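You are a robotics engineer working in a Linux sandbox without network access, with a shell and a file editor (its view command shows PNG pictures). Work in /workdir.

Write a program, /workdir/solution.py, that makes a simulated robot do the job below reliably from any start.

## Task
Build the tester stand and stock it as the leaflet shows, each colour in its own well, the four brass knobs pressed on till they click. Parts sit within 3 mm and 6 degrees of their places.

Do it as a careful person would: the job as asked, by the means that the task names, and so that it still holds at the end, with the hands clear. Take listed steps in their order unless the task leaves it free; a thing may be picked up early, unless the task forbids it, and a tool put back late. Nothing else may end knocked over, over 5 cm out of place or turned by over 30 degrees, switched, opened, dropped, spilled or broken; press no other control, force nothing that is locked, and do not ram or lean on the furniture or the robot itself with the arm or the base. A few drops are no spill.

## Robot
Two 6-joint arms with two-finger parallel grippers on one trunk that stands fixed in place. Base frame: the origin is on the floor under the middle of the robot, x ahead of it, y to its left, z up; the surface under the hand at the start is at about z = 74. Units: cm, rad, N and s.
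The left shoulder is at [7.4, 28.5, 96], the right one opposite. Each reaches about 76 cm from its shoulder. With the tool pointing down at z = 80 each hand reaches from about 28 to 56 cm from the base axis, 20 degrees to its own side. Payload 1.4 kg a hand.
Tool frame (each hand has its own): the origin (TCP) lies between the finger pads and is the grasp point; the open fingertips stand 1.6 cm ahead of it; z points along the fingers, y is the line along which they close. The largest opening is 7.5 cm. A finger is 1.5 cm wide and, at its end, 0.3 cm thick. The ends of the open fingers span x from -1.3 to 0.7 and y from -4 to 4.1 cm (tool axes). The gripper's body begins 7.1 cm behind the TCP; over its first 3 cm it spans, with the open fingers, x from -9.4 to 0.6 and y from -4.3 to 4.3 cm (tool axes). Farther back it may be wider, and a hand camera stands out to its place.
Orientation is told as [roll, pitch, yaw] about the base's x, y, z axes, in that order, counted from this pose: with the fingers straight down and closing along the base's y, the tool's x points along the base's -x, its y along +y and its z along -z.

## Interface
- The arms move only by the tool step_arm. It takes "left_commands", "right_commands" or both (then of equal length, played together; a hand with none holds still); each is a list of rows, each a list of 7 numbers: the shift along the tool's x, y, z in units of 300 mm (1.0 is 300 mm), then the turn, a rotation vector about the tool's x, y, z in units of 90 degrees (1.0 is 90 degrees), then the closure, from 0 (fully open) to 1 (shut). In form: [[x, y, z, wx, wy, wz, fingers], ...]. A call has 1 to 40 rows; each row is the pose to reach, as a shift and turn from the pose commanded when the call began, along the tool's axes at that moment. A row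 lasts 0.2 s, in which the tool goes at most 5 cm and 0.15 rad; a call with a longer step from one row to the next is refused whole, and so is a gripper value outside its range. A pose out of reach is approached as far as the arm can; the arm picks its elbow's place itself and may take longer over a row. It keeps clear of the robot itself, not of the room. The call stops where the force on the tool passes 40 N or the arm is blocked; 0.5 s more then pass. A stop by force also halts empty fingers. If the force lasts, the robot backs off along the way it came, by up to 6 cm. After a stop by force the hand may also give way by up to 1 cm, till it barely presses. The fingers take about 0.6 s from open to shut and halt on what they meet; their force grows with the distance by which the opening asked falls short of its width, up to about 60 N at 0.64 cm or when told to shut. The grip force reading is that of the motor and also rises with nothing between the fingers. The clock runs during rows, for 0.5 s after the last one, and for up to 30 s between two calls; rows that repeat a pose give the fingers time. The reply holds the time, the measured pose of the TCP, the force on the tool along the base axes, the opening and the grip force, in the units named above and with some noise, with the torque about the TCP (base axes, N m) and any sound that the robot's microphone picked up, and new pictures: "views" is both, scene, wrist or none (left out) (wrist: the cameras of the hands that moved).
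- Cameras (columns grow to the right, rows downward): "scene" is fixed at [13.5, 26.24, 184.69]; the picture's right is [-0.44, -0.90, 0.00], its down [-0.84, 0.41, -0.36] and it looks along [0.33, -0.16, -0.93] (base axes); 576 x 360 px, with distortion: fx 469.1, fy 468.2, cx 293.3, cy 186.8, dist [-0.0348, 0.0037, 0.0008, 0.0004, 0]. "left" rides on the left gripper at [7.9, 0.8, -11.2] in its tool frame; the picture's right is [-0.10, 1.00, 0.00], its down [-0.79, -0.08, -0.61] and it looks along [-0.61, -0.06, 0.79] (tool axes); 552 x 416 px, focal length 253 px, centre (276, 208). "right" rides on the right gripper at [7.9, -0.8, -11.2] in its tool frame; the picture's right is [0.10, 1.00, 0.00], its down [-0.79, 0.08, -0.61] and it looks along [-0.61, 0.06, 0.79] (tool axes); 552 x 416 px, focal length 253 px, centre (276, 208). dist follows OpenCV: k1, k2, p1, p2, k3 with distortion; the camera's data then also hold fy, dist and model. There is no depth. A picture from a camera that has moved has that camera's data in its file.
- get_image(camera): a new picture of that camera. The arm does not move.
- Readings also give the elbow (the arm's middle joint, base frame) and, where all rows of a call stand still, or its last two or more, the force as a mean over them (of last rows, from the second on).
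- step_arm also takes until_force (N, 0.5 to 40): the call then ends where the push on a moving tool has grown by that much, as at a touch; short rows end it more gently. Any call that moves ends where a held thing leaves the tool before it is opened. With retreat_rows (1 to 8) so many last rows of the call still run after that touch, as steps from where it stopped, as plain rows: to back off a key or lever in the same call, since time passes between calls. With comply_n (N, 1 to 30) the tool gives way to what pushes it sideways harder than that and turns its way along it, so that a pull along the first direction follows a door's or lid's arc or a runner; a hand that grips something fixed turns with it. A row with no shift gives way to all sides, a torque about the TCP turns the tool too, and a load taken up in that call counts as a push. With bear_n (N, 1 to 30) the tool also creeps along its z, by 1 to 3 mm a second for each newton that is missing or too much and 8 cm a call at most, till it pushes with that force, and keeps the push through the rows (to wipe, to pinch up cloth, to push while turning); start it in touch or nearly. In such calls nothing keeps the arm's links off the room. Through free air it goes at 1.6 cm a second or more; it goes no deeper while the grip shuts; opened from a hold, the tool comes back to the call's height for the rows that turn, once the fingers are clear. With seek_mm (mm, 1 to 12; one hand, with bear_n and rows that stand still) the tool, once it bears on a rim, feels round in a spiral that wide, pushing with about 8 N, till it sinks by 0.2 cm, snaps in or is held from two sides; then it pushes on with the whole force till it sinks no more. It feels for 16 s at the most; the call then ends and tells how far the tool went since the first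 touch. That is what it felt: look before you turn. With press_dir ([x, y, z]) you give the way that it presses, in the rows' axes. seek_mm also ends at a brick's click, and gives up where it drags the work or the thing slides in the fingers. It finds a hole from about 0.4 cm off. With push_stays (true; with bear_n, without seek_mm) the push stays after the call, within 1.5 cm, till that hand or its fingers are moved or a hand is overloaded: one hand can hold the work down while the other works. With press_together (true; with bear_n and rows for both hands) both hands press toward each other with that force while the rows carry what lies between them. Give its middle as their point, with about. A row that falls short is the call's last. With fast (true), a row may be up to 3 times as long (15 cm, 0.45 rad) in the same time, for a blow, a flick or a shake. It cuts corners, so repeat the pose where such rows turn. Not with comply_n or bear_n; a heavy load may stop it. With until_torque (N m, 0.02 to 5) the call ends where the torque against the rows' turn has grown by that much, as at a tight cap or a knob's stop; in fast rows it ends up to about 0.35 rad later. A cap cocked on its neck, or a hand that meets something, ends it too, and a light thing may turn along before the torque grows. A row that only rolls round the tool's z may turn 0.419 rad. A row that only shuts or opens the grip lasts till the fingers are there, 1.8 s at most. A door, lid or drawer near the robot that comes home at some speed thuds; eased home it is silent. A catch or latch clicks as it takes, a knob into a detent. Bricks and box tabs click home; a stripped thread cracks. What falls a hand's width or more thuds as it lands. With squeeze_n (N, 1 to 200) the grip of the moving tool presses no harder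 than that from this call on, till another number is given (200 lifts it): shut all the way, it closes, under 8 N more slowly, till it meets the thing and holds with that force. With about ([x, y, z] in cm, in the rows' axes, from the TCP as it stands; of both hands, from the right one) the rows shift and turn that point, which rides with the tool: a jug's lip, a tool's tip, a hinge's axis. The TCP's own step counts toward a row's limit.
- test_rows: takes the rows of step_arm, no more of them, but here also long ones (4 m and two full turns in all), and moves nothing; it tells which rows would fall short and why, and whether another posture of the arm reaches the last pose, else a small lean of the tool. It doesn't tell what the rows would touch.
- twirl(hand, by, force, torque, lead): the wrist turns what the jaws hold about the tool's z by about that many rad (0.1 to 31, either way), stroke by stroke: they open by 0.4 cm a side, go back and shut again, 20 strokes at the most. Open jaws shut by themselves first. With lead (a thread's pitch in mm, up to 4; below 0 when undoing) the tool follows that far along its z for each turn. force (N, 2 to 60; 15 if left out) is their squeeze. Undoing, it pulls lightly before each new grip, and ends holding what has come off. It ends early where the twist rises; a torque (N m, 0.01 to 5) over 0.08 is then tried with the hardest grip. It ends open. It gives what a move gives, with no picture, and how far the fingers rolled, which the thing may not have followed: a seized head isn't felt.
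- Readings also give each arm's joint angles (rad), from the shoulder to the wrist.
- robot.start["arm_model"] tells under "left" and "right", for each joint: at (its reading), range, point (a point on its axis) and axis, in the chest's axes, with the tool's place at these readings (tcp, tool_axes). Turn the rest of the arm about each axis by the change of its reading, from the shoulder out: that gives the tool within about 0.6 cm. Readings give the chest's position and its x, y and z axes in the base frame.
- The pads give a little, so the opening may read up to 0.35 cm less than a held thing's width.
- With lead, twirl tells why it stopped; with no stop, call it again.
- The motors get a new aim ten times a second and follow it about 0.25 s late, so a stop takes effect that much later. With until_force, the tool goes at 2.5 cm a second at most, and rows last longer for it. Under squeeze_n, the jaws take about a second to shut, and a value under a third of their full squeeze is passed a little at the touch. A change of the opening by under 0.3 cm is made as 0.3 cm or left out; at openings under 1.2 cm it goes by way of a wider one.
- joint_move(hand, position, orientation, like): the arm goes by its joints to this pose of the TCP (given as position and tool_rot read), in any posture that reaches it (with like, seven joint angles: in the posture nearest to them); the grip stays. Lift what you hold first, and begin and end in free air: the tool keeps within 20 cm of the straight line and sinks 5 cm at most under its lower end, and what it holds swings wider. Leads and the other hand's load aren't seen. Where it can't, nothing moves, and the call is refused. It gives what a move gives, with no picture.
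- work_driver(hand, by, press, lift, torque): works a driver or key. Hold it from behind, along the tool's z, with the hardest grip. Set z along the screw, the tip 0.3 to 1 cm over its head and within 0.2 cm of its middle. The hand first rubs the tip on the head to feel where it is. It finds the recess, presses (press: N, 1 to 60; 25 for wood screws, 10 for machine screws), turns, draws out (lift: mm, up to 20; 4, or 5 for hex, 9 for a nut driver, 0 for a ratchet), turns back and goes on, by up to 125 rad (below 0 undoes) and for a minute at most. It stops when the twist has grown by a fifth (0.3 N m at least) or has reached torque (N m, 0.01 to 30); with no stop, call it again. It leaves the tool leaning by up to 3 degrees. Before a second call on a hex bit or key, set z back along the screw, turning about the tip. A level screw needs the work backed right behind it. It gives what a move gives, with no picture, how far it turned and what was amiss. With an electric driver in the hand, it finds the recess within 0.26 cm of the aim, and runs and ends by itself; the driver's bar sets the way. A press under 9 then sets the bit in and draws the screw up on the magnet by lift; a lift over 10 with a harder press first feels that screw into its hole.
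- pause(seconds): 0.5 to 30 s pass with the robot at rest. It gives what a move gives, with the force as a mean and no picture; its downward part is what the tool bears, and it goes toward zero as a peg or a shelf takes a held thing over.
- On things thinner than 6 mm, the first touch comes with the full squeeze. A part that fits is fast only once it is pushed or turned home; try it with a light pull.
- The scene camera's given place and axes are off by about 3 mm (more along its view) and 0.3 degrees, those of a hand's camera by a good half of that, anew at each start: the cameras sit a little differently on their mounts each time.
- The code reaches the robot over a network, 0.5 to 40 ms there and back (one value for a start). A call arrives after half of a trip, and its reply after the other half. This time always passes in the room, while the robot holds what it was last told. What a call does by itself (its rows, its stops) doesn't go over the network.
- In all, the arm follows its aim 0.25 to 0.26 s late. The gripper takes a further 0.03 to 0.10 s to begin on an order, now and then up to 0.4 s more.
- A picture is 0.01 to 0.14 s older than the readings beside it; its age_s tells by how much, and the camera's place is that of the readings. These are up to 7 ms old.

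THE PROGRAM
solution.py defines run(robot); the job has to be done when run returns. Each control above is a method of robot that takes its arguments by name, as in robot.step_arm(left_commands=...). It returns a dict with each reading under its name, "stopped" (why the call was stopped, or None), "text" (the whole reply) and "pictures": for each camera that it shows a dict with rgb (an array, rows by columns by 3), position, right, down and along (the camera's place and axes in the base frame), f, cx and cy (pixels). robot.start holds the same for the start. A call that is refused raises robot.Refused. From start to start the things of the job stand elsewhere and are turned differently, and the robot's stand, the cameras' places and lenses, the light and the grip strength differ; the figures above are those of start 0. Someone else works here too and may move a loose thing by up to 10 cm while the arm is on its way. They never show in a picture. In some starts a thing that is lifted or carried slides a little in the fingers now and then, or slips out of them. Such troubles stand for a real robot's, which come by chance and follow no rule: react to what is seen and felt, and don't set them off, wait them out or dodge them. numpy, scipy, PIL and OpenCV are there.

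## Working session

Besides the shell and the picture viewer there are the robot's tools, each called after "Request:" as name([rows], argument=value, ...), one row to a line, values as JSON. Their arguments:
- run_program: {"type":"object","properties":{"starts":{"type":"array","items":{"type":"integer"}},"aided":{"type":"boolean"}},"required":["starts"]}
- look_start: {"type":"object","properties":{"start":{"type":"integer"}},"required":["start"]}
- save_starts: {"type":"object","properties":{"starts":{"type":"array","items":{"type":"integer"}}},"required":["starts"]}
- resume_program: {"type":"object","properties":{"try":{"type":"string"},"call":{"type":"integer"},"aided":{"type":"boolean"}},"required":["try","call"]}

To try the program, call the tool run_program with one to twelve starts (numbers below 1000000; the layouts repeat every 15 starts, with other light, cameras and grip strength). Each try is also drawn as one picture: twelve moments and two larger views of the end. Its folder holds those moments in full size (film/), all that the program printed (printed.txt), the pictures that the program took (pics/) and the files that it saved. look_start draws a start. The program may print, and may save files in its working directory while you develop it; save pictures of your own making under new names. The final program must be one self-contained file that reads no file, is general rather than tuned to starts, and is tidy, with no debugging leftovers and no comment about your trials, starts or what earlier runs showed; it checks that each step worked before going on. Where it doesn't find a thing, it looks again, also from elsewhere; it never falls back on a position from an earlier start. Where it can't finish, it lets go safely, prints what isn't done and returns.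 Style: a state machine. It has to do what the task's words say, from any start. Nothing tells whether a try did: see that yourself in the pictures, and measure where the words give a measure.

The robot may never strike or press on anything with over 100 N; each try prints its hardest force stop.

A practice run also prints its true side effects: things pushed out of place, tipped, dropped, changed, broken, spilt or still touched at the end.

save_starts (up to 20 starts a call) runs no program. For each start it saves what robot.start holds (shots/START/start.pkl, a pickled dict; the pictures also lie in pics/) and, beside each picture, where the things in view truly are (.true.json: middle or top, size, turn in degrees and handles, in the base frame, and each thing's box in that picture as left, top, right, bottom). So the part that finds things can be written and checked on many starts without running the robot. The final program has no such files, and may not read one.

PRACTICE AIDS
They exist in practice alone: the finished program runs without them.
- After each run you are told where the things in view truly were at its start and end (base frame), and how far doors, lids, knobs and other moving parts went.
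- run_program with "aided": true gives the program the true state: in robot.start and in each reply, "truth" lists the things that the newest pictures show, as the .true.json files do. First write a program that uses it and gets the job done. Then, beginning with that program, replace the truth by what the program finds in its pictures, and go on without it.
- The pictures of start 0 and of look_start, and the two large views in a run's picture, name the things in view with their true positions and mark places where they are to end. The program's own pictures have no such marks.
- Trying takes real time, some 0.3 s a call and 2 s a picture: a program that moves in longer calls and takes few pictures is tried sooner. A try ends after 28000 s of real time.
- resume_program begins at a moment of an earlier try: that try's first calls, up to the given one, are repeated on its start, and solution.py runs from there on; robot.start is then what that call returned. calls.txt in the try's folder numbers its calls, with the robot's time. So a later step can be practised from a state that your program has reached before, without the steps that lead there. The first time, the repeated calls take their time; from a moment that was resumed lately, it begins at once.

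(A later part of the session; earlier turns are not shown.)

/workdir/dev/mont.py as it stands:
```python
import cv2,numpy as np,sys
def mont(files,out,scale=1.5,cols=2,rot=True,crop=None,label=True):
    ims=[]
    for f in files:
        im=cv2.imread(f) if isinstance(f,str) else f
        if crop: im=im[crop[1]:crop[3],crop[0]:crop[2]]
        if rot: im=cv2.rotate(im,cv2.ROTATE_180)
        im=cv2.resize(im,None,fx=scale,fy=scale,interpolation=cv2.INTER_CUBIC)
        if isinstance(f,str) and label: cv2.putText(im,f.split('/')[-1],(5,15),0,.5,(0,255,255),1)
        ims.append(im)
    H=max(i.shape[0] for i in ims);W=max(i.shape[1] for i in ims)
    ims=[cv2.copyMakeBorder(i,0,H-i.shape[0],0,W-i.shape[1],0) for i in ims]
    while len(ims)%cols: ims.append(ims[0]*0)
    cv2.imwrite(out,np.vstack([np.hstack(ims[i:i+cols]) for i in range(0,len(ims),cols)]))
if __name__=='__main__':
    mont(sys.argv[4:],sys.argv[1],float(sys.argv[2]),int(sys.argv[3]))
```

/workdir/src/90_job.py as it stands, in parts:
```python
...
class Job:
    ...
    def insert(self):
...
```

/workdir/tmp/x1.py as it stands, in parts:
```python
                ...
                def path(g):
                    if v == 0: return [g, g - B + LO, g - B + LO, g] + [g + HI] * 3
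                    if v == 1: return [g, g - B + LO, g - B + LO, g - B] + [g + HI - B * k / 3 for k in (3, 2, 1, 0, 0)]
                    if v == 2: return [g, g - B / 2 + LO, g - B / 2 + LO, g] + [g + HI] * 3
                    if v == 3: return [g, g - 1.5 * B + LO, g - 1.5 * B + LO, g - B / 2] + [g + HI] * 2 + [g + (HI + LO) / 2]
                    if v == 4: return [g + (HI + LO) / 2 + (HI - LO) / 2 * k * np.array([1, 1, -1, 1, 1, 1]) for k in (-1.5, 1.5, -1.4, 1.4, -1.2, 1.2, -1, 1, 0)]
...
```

View /workdir/runs/040_start84/film.png

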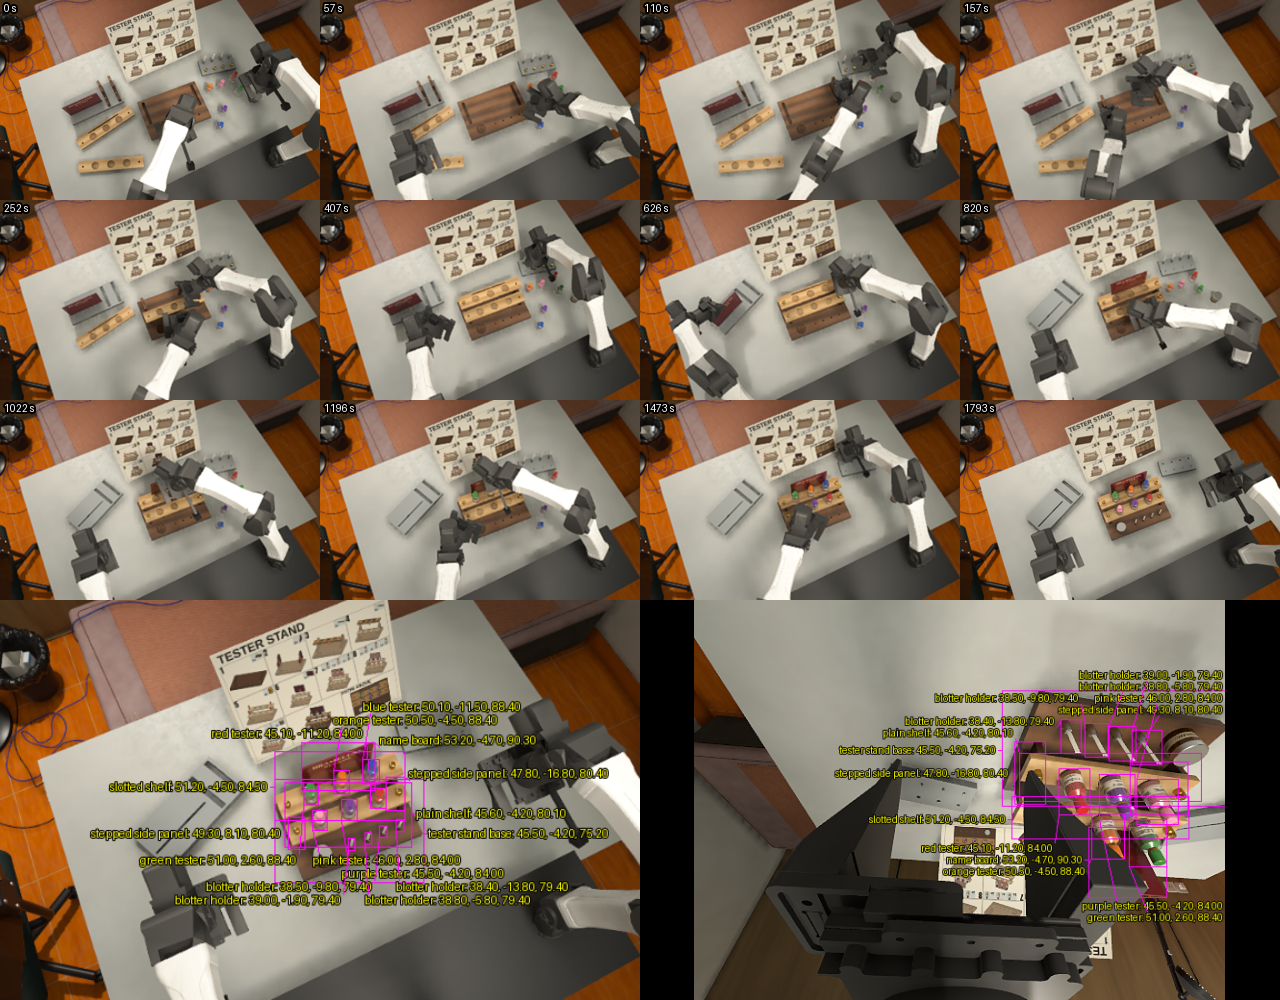

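```bash
cd /workdir && ls runs/040_start84/pics | grep png | tr '\n' ' ' | cut -c1-600; cat runs/040_start84/pics/$(ls runs/040_start84/pics | grep json | sed -n 100p); awk '$2>600 && $2<900' runs/040_start84/calls.txt | awk '{printf "%s:%s:%s ", $1,$2,substr($4,1,1)}'; cat dev/S.py
```

```text
000_left.png 000_right.png 000_scene.png 006_left.png 006_right.png 010_left.png 010_right.png 013_left.png 016_left.png 018_left.png 023_right.png 026_right.png 028_right.png 033_right.png 036_left.png 041_left.png 045_left.png 052_left.png 052_right.png 057_left.png 057_right.png 059_left.png 059_right.png 066_left.png 066_right.png 071_left.png 071_right.png 074_left.png 077_left.png 081_left.png 085_left.png 085_right.png 089_left.png 089_right.png 095_left.png 095_right.png 105_left.png 105_right.png 109_left.png 109_right.png 114_right.png 117_right.png 120_right.png 124_left.png 124_rig
{"position": [33.77, 32.04, 88.74], "right": [0.8894, 0.4558, 0.0332], "down": [-0.0306, -0.0131, 0.9995], "along": [0.456, -0.89, 0.0024], "f": 253.3, "cx": 276.0, "cy": 208.0, "age_s": 0.051}309:600.3:s 310:602.2:s 311:602.9:s 312:614.2:s 313:615.1:s 314:615.8:s 315:618.5:s 316:620.4:s 317:621.1:s 318:623.4:s 319:625.7:s 320:626.4:s 321:630.5:s 322:636.3:s 323:639.9:s 324:640.6:s 325:643.3:s 326:645.3:s 327:647.2:s 328:649.1:s 329:651.1:s 330:651.8:s 331:654.7:s 332:655.5:s 333:656.8:s 334:657.8:s 335:658.7:s 336:663.2:s 337:664.1:s 338:665.0:s 339:665.8:s 340:666.5:s 341:667.7:s 342:668.9:s 343:671.2:s 344:671.9:s 345:676.9:s 346:677.6:s 347:684.9:s 348:687.8:s 349:688.5:s 350:692.1:s 351:692.8:s 352:698.0:s 353:704.9:s 354:705.6:s 355:710.6:s 356:711.3:s 357:718.7:s 358:721.9:s 359:722.6:s 360:725.9:s 361:726.6:s 362:731.9:s 363:738.8:s 364:739.5:s 365:744.5:s 366:745.2:s 367:753.1:s 368:756.2:s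 369:756.9:s 370:760.2:s 371:761.0:s 372:766.2:s 373:773.1:s 374:773.8:s 375:778.7:s 376:779.4:s 377:786.6:s 378:789.7:s 379:790.4:s 380:793.8:s 381:794.5:s 382:799.7:s 383:806.6:s 384:807.4:s 385:812.1:s 386:812.8:s 387:819.9:s 388:823.0:s 389:823.7:s 390:827.0:s 391:827.7:s 392:832.7:s 393:839.4:s 394:840.1:s 395:844.8:s 396:845.5:s 397:852.8:s 398:855.5:s 399:856.2:s 400:859.1:s 401:859.8:s 402:864.5:s 403:871.1:s 404:871.9:s 405:876.5:s 406:877.2:s 407:884.7:s 408:887.5:s 409:888.2:s 410:890.6:s 411:891.3:s 412:896.0:s import glob,sys,pickle,time
sys.path.insert(0,'/workdir/dev')
exec(compile(''.join(open(f).read() for f in sorted(glob.glob('/workdir/src/*.py'))),'all','exec'))
from mont import mont
np.set_printoptions(precision=2,suppress=True,linewidth=170)
def read_pose(r,side): return frame(Rotation.from_euler('xyz',r[side+'_tool_rot']).as_matrix()@TOOL_DOWN,r[side+'_position'])
def cam_pose(d): return frame(Rotation.from_matrix(np.array([d['right'],d['down'],d['along']]).T).as_matrix(),d['position'])
def qcov(side,q,cam,sig):
    J=jacobian(side,q,cam[:3,3]); J=np.vstack([cam[:3,:3].T@J[:3],cam[:3,:3].T@J[3:]]); return J@np.diag(np.broadcast_to(sig,6)**2)@J.T
def draw(fits,k=2):
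    pic=fits[0].picture; im=cv2.resize(cv2.cvtColor(pic.rgb,cv2.COLOR_RGB2BGR),None,fx=k,fy=k,interpolation=cv2.INTER_CUBIC)
    for f in fits:
        P,px,n=f.project(f.relative(f.x),f.edges); s=pic.shows(px)
        if not s.any(): continue
        o,c=pic.nearest_edges(px[s],n[s],1.5)
        for q,oo,cc in zip(px[s],o,c): cv2.circle(im,tuple(((q+.5)*k-.5).round().astype(int)),1,(0,255,0) if abs(oo)<.8 and cc>.1 else (0,0,255),-1)
    return im
def truth_pose(t,z=None): return flat(t['centre'][0],t['centre'][1],rad(t['yaw']+90),t['foot_top_z'][0] if z is None else z)
def rectify(pic,Trel,o,du,dv,w,h,k=60,ticks=.5):
    # plane through o (object frame); picture right = du, up = dv; spans +-w, +-h
    U,V=np.meshgrid(np.arange(-w,w,1/k),np.arange(h,-h,-1/k)); o,du,dv=map(np.array,(o,du,dv))
    uv=pic.pixels(apply(Trel,o+U[...,None]*du+V[...,None]*dv)).astype(np.float32)
    im=cv2.remap(cv2.cvtColor((255*(pic.rgb/255.)**.75).astype(np.uint8),cv2.COLOR_RGB2BGR),uv[...,0],uv[...,1],cv2.INTER_CUBIC)
    u0,v0=o@du,o@dv
    for u in np.arange(np.ceil((u0-w)/ticks)*ticks,u0+w,ticks):
        c=int(round((u-u0+w)*k)); im[:8,c:c+1]=(0,255,255); im[::10,c:c+1]=(0,255,255); cv2.putText(im,'%g'%round(u*du.sum(),2),(c-10,20),0,.35,(0,255,255))
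    for v in np.arange(np.ceil((v0-h)/ticks)*ticks,v0+h,ticks):
        r=int(round((v0+h-v)*k)); im[r:r+1,:8]=(0,255,255); im[r:r+1,::10]=(0,255,255); cv2.putText(im,'%g'%round(v,2),(10,r+4),0,.35,(0,255,255))
    return im
def load(run): return pickle.load(open(f'/workdir/runs/{run}/log.pkl','rb'))
def rawpic(l,sig=[.01,.015,.02,.03,.03,.04]):
    side=l['side'];d=l['r']['pictures'][side];cam=cam_pose(d);q=inverse(side,read_pose(l['r'],side))
    pic=Picture(d,cam,qcov(side,q,cam,sig)+spreads(.2,.3)); pic.block_gripper(nominal_mount(side),l['r'][side+'_width'],side); return pic
def plot(series,xr,yr,title='',w=300,h=260,gs=10):
    im=np.full((h,w,3),255,np.uint8); X=lambda x:int((x-xr[0])/(xr[1]-xr[0])*w); Y=lambda y:int((yr[1]-y)/(yr[1]-yr[0])*h)
    for g in np.arange(-100,101)*gs: c=(0,0,0) if g==0 else (220,220,220); cv2.line(im,(X(g),0),(X(g),h),c); cv2.line(im,(0,Y(g)),(w,Y(g)),c)
    for (xs,ys),c in zip(series,[(200,0,0),(0,0,220),(0,150,0),(200,0,200)]*5):
        for x,y in zip(xs,ys): cv2.circle(im,(X(x),Y(y)),2,c,-1)
    cv2.putText(im,title,(3,12),0,.45,(0,0,0)); cv2.rectangle(im,(0,0),(w-1,h-1),0); return im
def mr(q): return np.round(np.asarray(q) * 1000).astype(int)
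def tw(x): return np.r_[x[:3] * 10, np.degrees(x[3:])].round(1)
```

```bash
cd /workdir && cat dev/mont.py; python3 - <<'EOF'
import sys; sys.path.insert(0,'dev')
from mont import mont
import glob
F=[f for f in sorted(glob.glob('runs/040_start84/pics/*.png')) if 330<=int(f.split('/')[-1][:3])<=352]
print(F)
mont(F,'tmp/m.png',1.0,3)
EOF
```

```text
import cv2,numpy as np,sys
def mont(files,out,scale=1.5,cols=2,rot=True,crop=None,label=True):
    ims=[]
    for f in files:
        im=cv2.imread(f) if isinstance(f,str) else f
        if crop: im=im[crop[1]:crop[3],crop[0]:crop[2]]
        if rot: im=cv2.rotate(im,cv2.ROTATE_180)
        im=cv2.resize(im,None,fx=scale,fy=scale,interpolation=cv2.INTER_CUBIC)
        if isinstance(f,str) and label: cv2.putText(im,f.split('/')[-1],(5,15),0,.5,(0,255,255),1)
        ims.append(im)
    H=max(i.shape[0] for i in ims);W=max(i.shape[1] for i in ims)
    ims=[cv2.copyMakeBorder(i,0,H-i.shape[0],0,W-i.shape[1],0) for i in ims]
    while len(ims)%cols: ims.append(ims[0]*0)
    cv2.imwrite(out,np.vstack([np.hstack(ims[i:i+cols]) for i in range(0,len(ims),cols)]))
if __name__=='__main__':
    mont(sys.argv[4:],sys.argv[1],float(sys.argv[2]),int(sys.argv[3]))
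['runs/040_start84/pics/333_left.png', 'runs/040_start84/pics/333_right.png', 'runs/040_start84/pics/335_left.png', 'runs/040_start84/pics/341_left.png']
```

View /workdir/tmp/m.png

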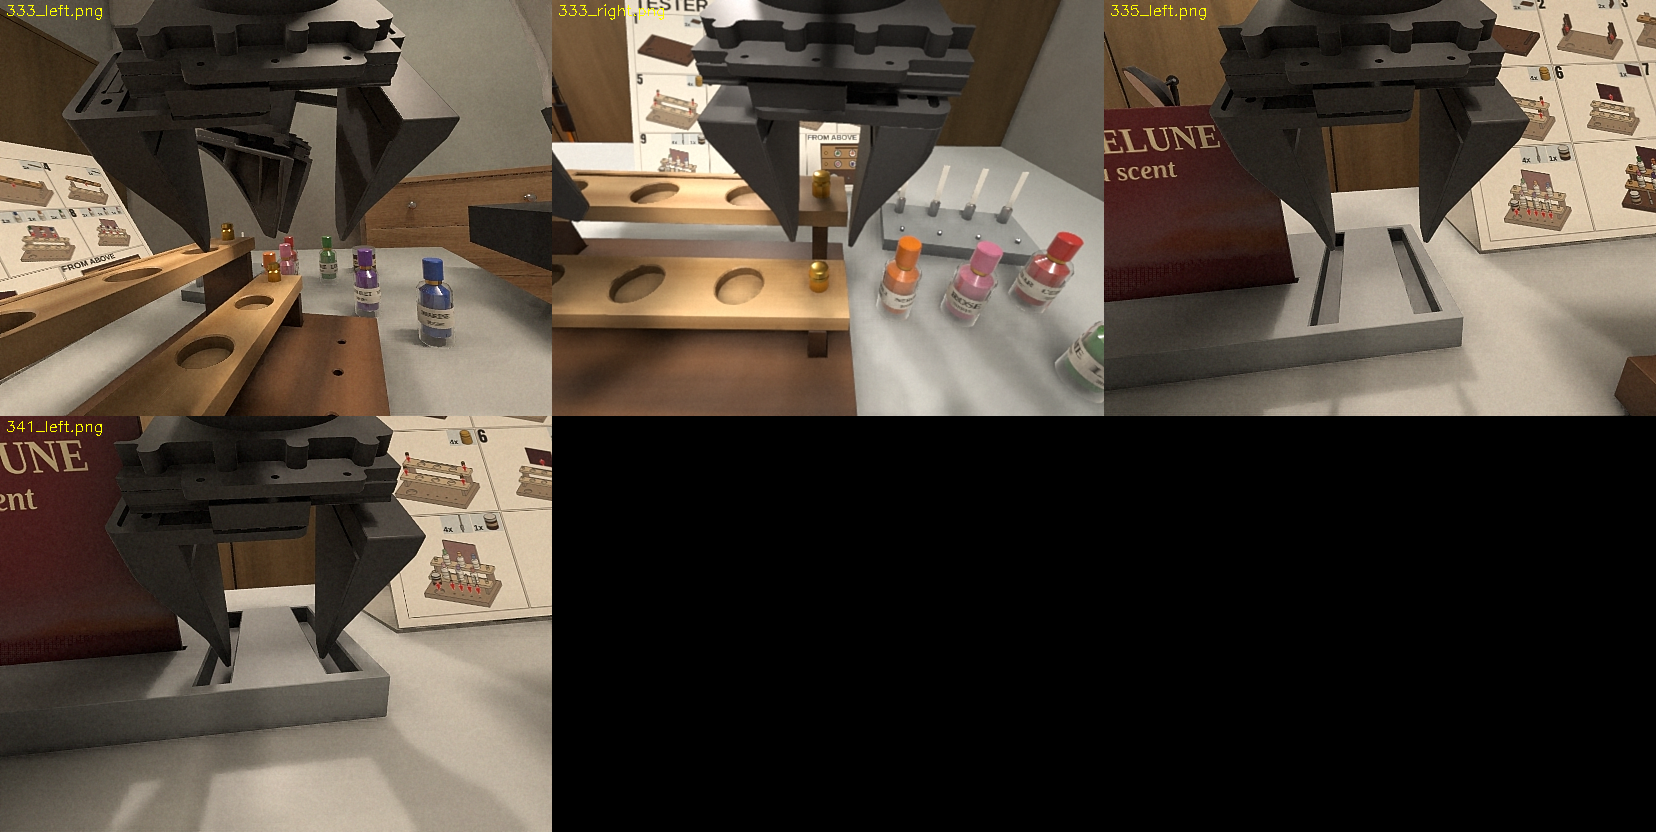

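```bash
cd /workdir && ls runs/040_start84/pics | grep png | awk -F_ '$1>341 && $1<470' | tr '\n' ' '; python3 - <<'EOF'
import sys; sys.path.insert(0,'dev')
from mont import mont
import glob
F=[f for f in sorted(glob.glob('runs/040_start84/pics/*.png')) if 370<=int(f.split('/')[-1][:3])<=420]
mont(F[:16],'tmp/m.png',0.85,4)
EOF
```

```text
356_left.png 359_left.png 362_left.png 366_left.png 370_left.png 370_right.png 376_left.png 376_right.png 378_left.png 378_right.png 387_left.png 387_right.png 391_left.png 391_right.png 393_right.png 396_right.png 398_right.png 402_left.png 404_right.png 407_right.png 409_right.png 413_left.png 415_right.png 418_right.png 420_right.png 423_left.png 426_right.png 429_right.png 431_right.png 434_left.png 436_right.png 440_right.png 442_right.png 445_left.png 447_right.png 450_right.png 452_right.png 456_left.png 458_right.png 461_right.png 463_right.png 466_left.png 468_right.png 
```

View /workdir/tmp/m.png

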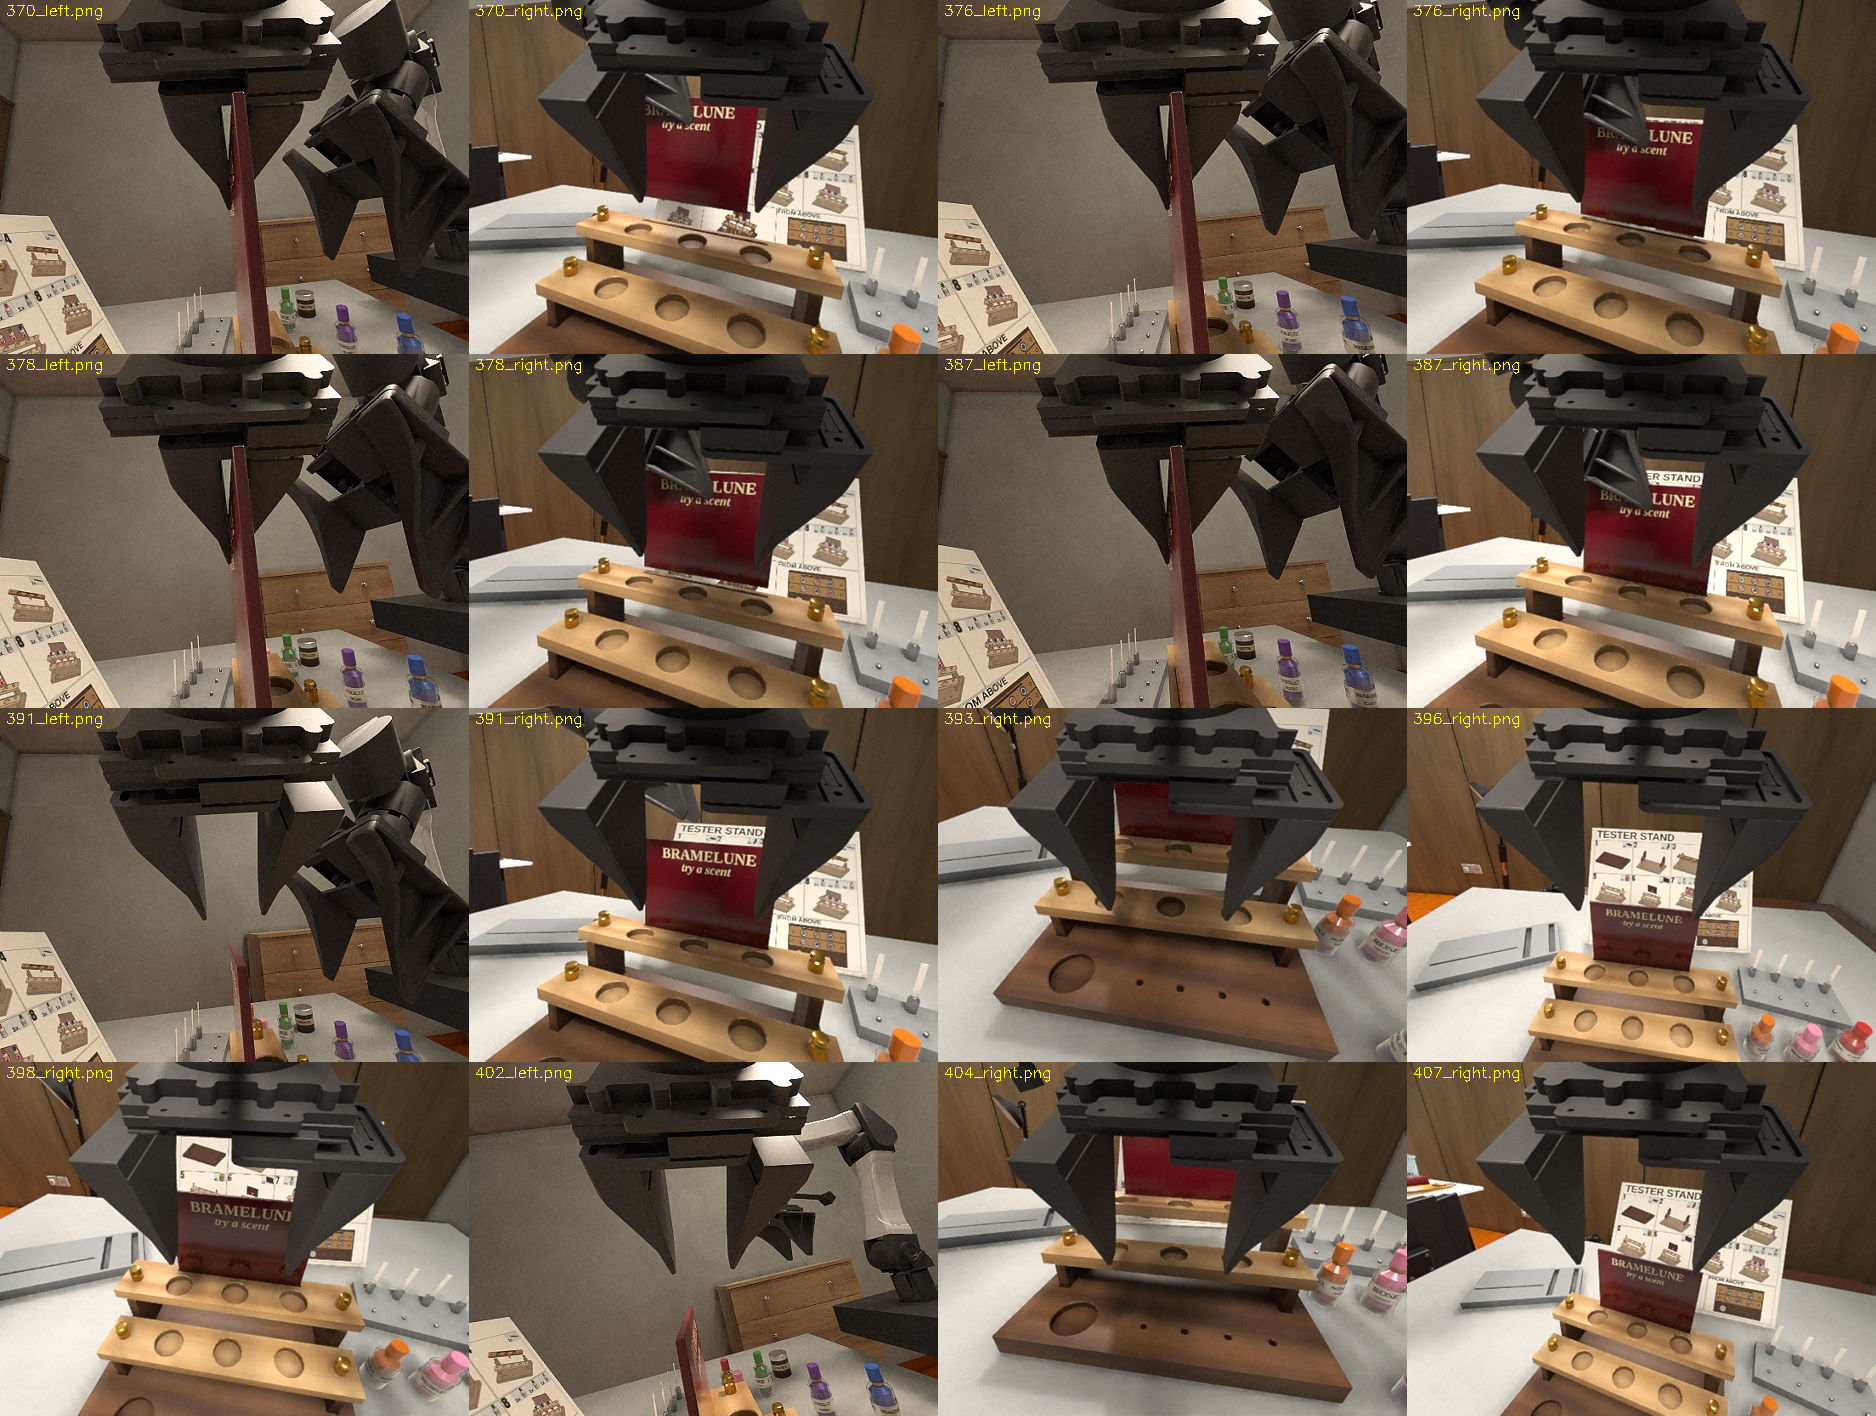

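```bash
cd /workdir; ls; ls runs | tail -30; ls runs/040_start75 runs/040_start75/film
```

```text
dev
pics
runs
shots
solution.py
src
src_029
src_030
src_031
src_032a
src_033
src_035
src_040
start0
tmp
034_start61
034_start62
035_start63
035_start64
035_start65
035_start66
035_start67
035_start68
035_start69
035_start70
035_start71
035_start72
035_start73
035_start74
036_start66
037_start66
038_start66
039_start66
040_start75
040_start76
040_start77
040_start78
040_start79
040_start80
040_start81
040_start82
040_start83
040_start84
040_start85
040_start86
runs/040_start75:
calls.txt
film
film.png
pics
printed.txt
solution.py

runs/040_start75/film:
00_0s.png
01_61s.png
02_94s.png
03_152s.png
04_240s.png
05_336s.png
06_518s.png
07_677s.png
08_842s.png
09_1037s.png
10_1212s.png
11_1420s.png
```

```bash
cd /workdir; cat dev/mont.py; cat tmp/mm.py; wc -l src/*.py; diff -r src src_040 && echo same; for i in 75 76 77 78 79 80 81 82 83 84 85 86; do echo "== $i"; cat runs/040_start$i/printed.txt | tail -5; done
```

```text
import cv2,numpy as np,sys
def mont(files,out,scale=1.5,cols=2,rot=True,crop=None,label=True):
    ims=[]
    for f in files:
        im=cv2.imread(f) if isinstance(f,str) else f
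        if crop: im=im[crop[1]:crop[3],crop[0]:crop[2]]
        if rot: im=cv2.rotate(im,cv2.ROTATE_180)
        im=cv2.resize(im,None,fx=scale,fy=scale,interpolation=cv2.INTER_CUBIC)
        if isinstance(f,str) and label: cv2.putText(im,f.split('/')[-1],(5,15),0,.5,(0,255,255),1)
        ims.append(im)
    H=max(i.shape[0] for i in ims);W=max(i.shape[1] for i in ims)
    ims=[cv2.copyMakeBorder(i,0,H-i.shape[0],0,W-i.shape[1],0) for i in ims]
    while len(ims)%cols: ims.append(ims[0]*0)
    cv2.imwrite(out,np.vstack([np.hstack(ims[i:i+cols]) for i in range(0,len(ims),cols)]))
if __name__=='__main__':
    mont(sys.argv[4:],sys.argv[1],float(sys.argv[2]),int(sys.argv[3]))
import sys,glob
sys.path.insert(0,'/workdir/dev')
from mont import mont
F=[]
for a in sys.argv[3:]:
    run,n=a.split(':'); F+=sorted(glob.glob(f'/workdir/runs/{run}/o{int(n[:-1]):04d}{n[-1]}.jpg'))
mont(F,'/workdir/tmp/m.png',float(sys.argv[1]),int(sys.argv[2]))
   122 src/10_geom.py
    71 src/20_kin.py
    96 src/30_shapes.py
    74 src/32_parts.py
   197 src/35_belief.py
   269 src/40_vision.py
   228 src/50_plan.py
   193 src/55_scene.py
   187 src/57_steps.py
   315 src/60_arm.py
   498 src/90_job.py
  2250 total
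same
== 75
The stand is built and stocked.
== 76
The stand is built and stocked.
== 77
The stand is built and stocked.
== 78
The stand is built and stocked.
== 79
The stand is built and stocked.
== 80
The stand is built and stocked.
== 81
The stand is built and stocked.
== 82
The stand is built and stocked.
== 83
The stand is built and stocked.
== 84
Giving up: the name board isn't to be seen.
Not done: the name board.
== 85
The stand is built and stocked.
== 86
The stand is built and stocked.
```

View /workdir/runs/040_start75/film.png

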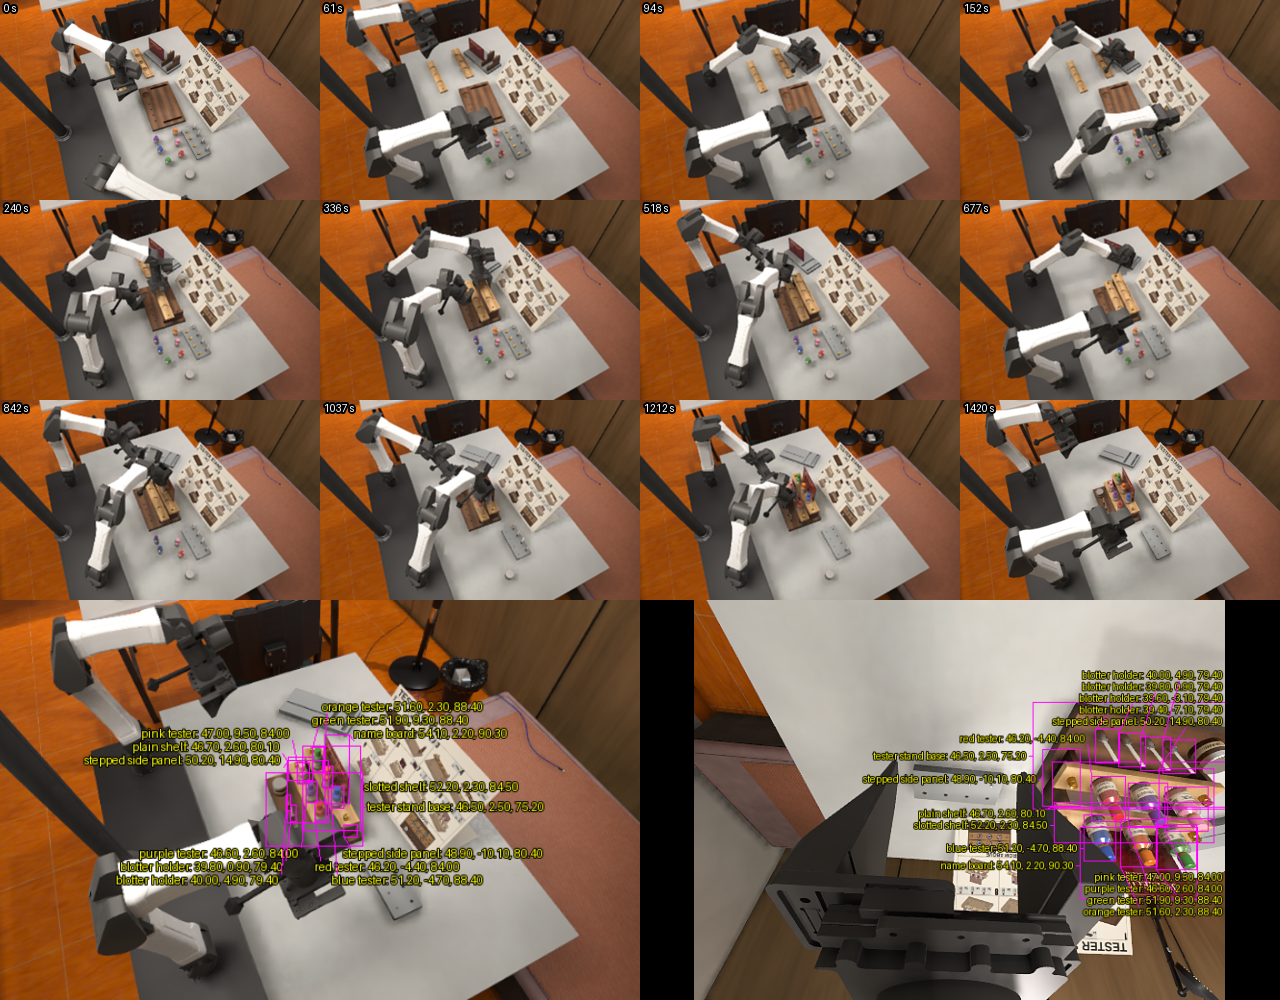

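```bash
cd /workdir; python3 -c "
from PIL import Image
import glob
for f in sorted(glob.glob('runs/040_start75/film/*'))[-1:]+['runs/040_start75/film.png']: print(f, Image.open(f).size)"; ls runs/040_start75/pics | tail -12; tail -15 runs/040_start75/calls.txt | cut -c1-200; for i in 75 76 77 78 79 80 81 82 83 84 85 86; do grep -c -i snap runs/040_start$i/calls.txt; done
```

```text
runs/040_start75/film/11_1420s.png (640, 400)
runs/040_start75/film.png (1280, 1000)
759_right.json
759_right.png
761_left.json
761_left.png
766_left.json
766_left.png
772_left.json
772_left.png
777_left.json
777_left.png
783_left.json
783_left.png
709 1390.8 s step_arm
710 1391.5 s step_arm
711 1394.0 s step_arm
712 1396.0 s step_arm
713 1397.9 s step_arm
714 1399.9 s step_arm
715 1400.6 s step_arm
716 1403.5 s step_arm
717 1404.2 s step_arm
718 1405.5 s step_arm
719 1407.9 s step_arm
720 1409.4 s step_arm
721 1410.2 s step_arm
722 1416.8 s step_arm
723 1420.1 s step_arm
0
0
0
0
0
0
0
0
0
0
0
0
```

```bash
cd /workdir; python3 - <<'E'
import glob,sys
sys.path.insert(0,'dev')
from mont import mont
for s in (75,):
    F=sorted(glob.glob(f'runs/040_start{s}/pics/*.png'),key=lambda f:int(f.split('/')[-1].split('_')[0]))
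    print([f.split('/')[-1] for f in F[-16:]])
    mont(F[-16:],'tmp/m.png',0.7,4)
E
```

```text
['730_right.png', '733_left.png', '733_right.png', '737_left.png', '737_right.png', '751_right.png', '751_left.png', '755_right.png', '755_left.png', '757_left.png', '759_right.png', '761_left.png', '766_left.png', '772_left.png', '777_left.png', '783_left.png']
```

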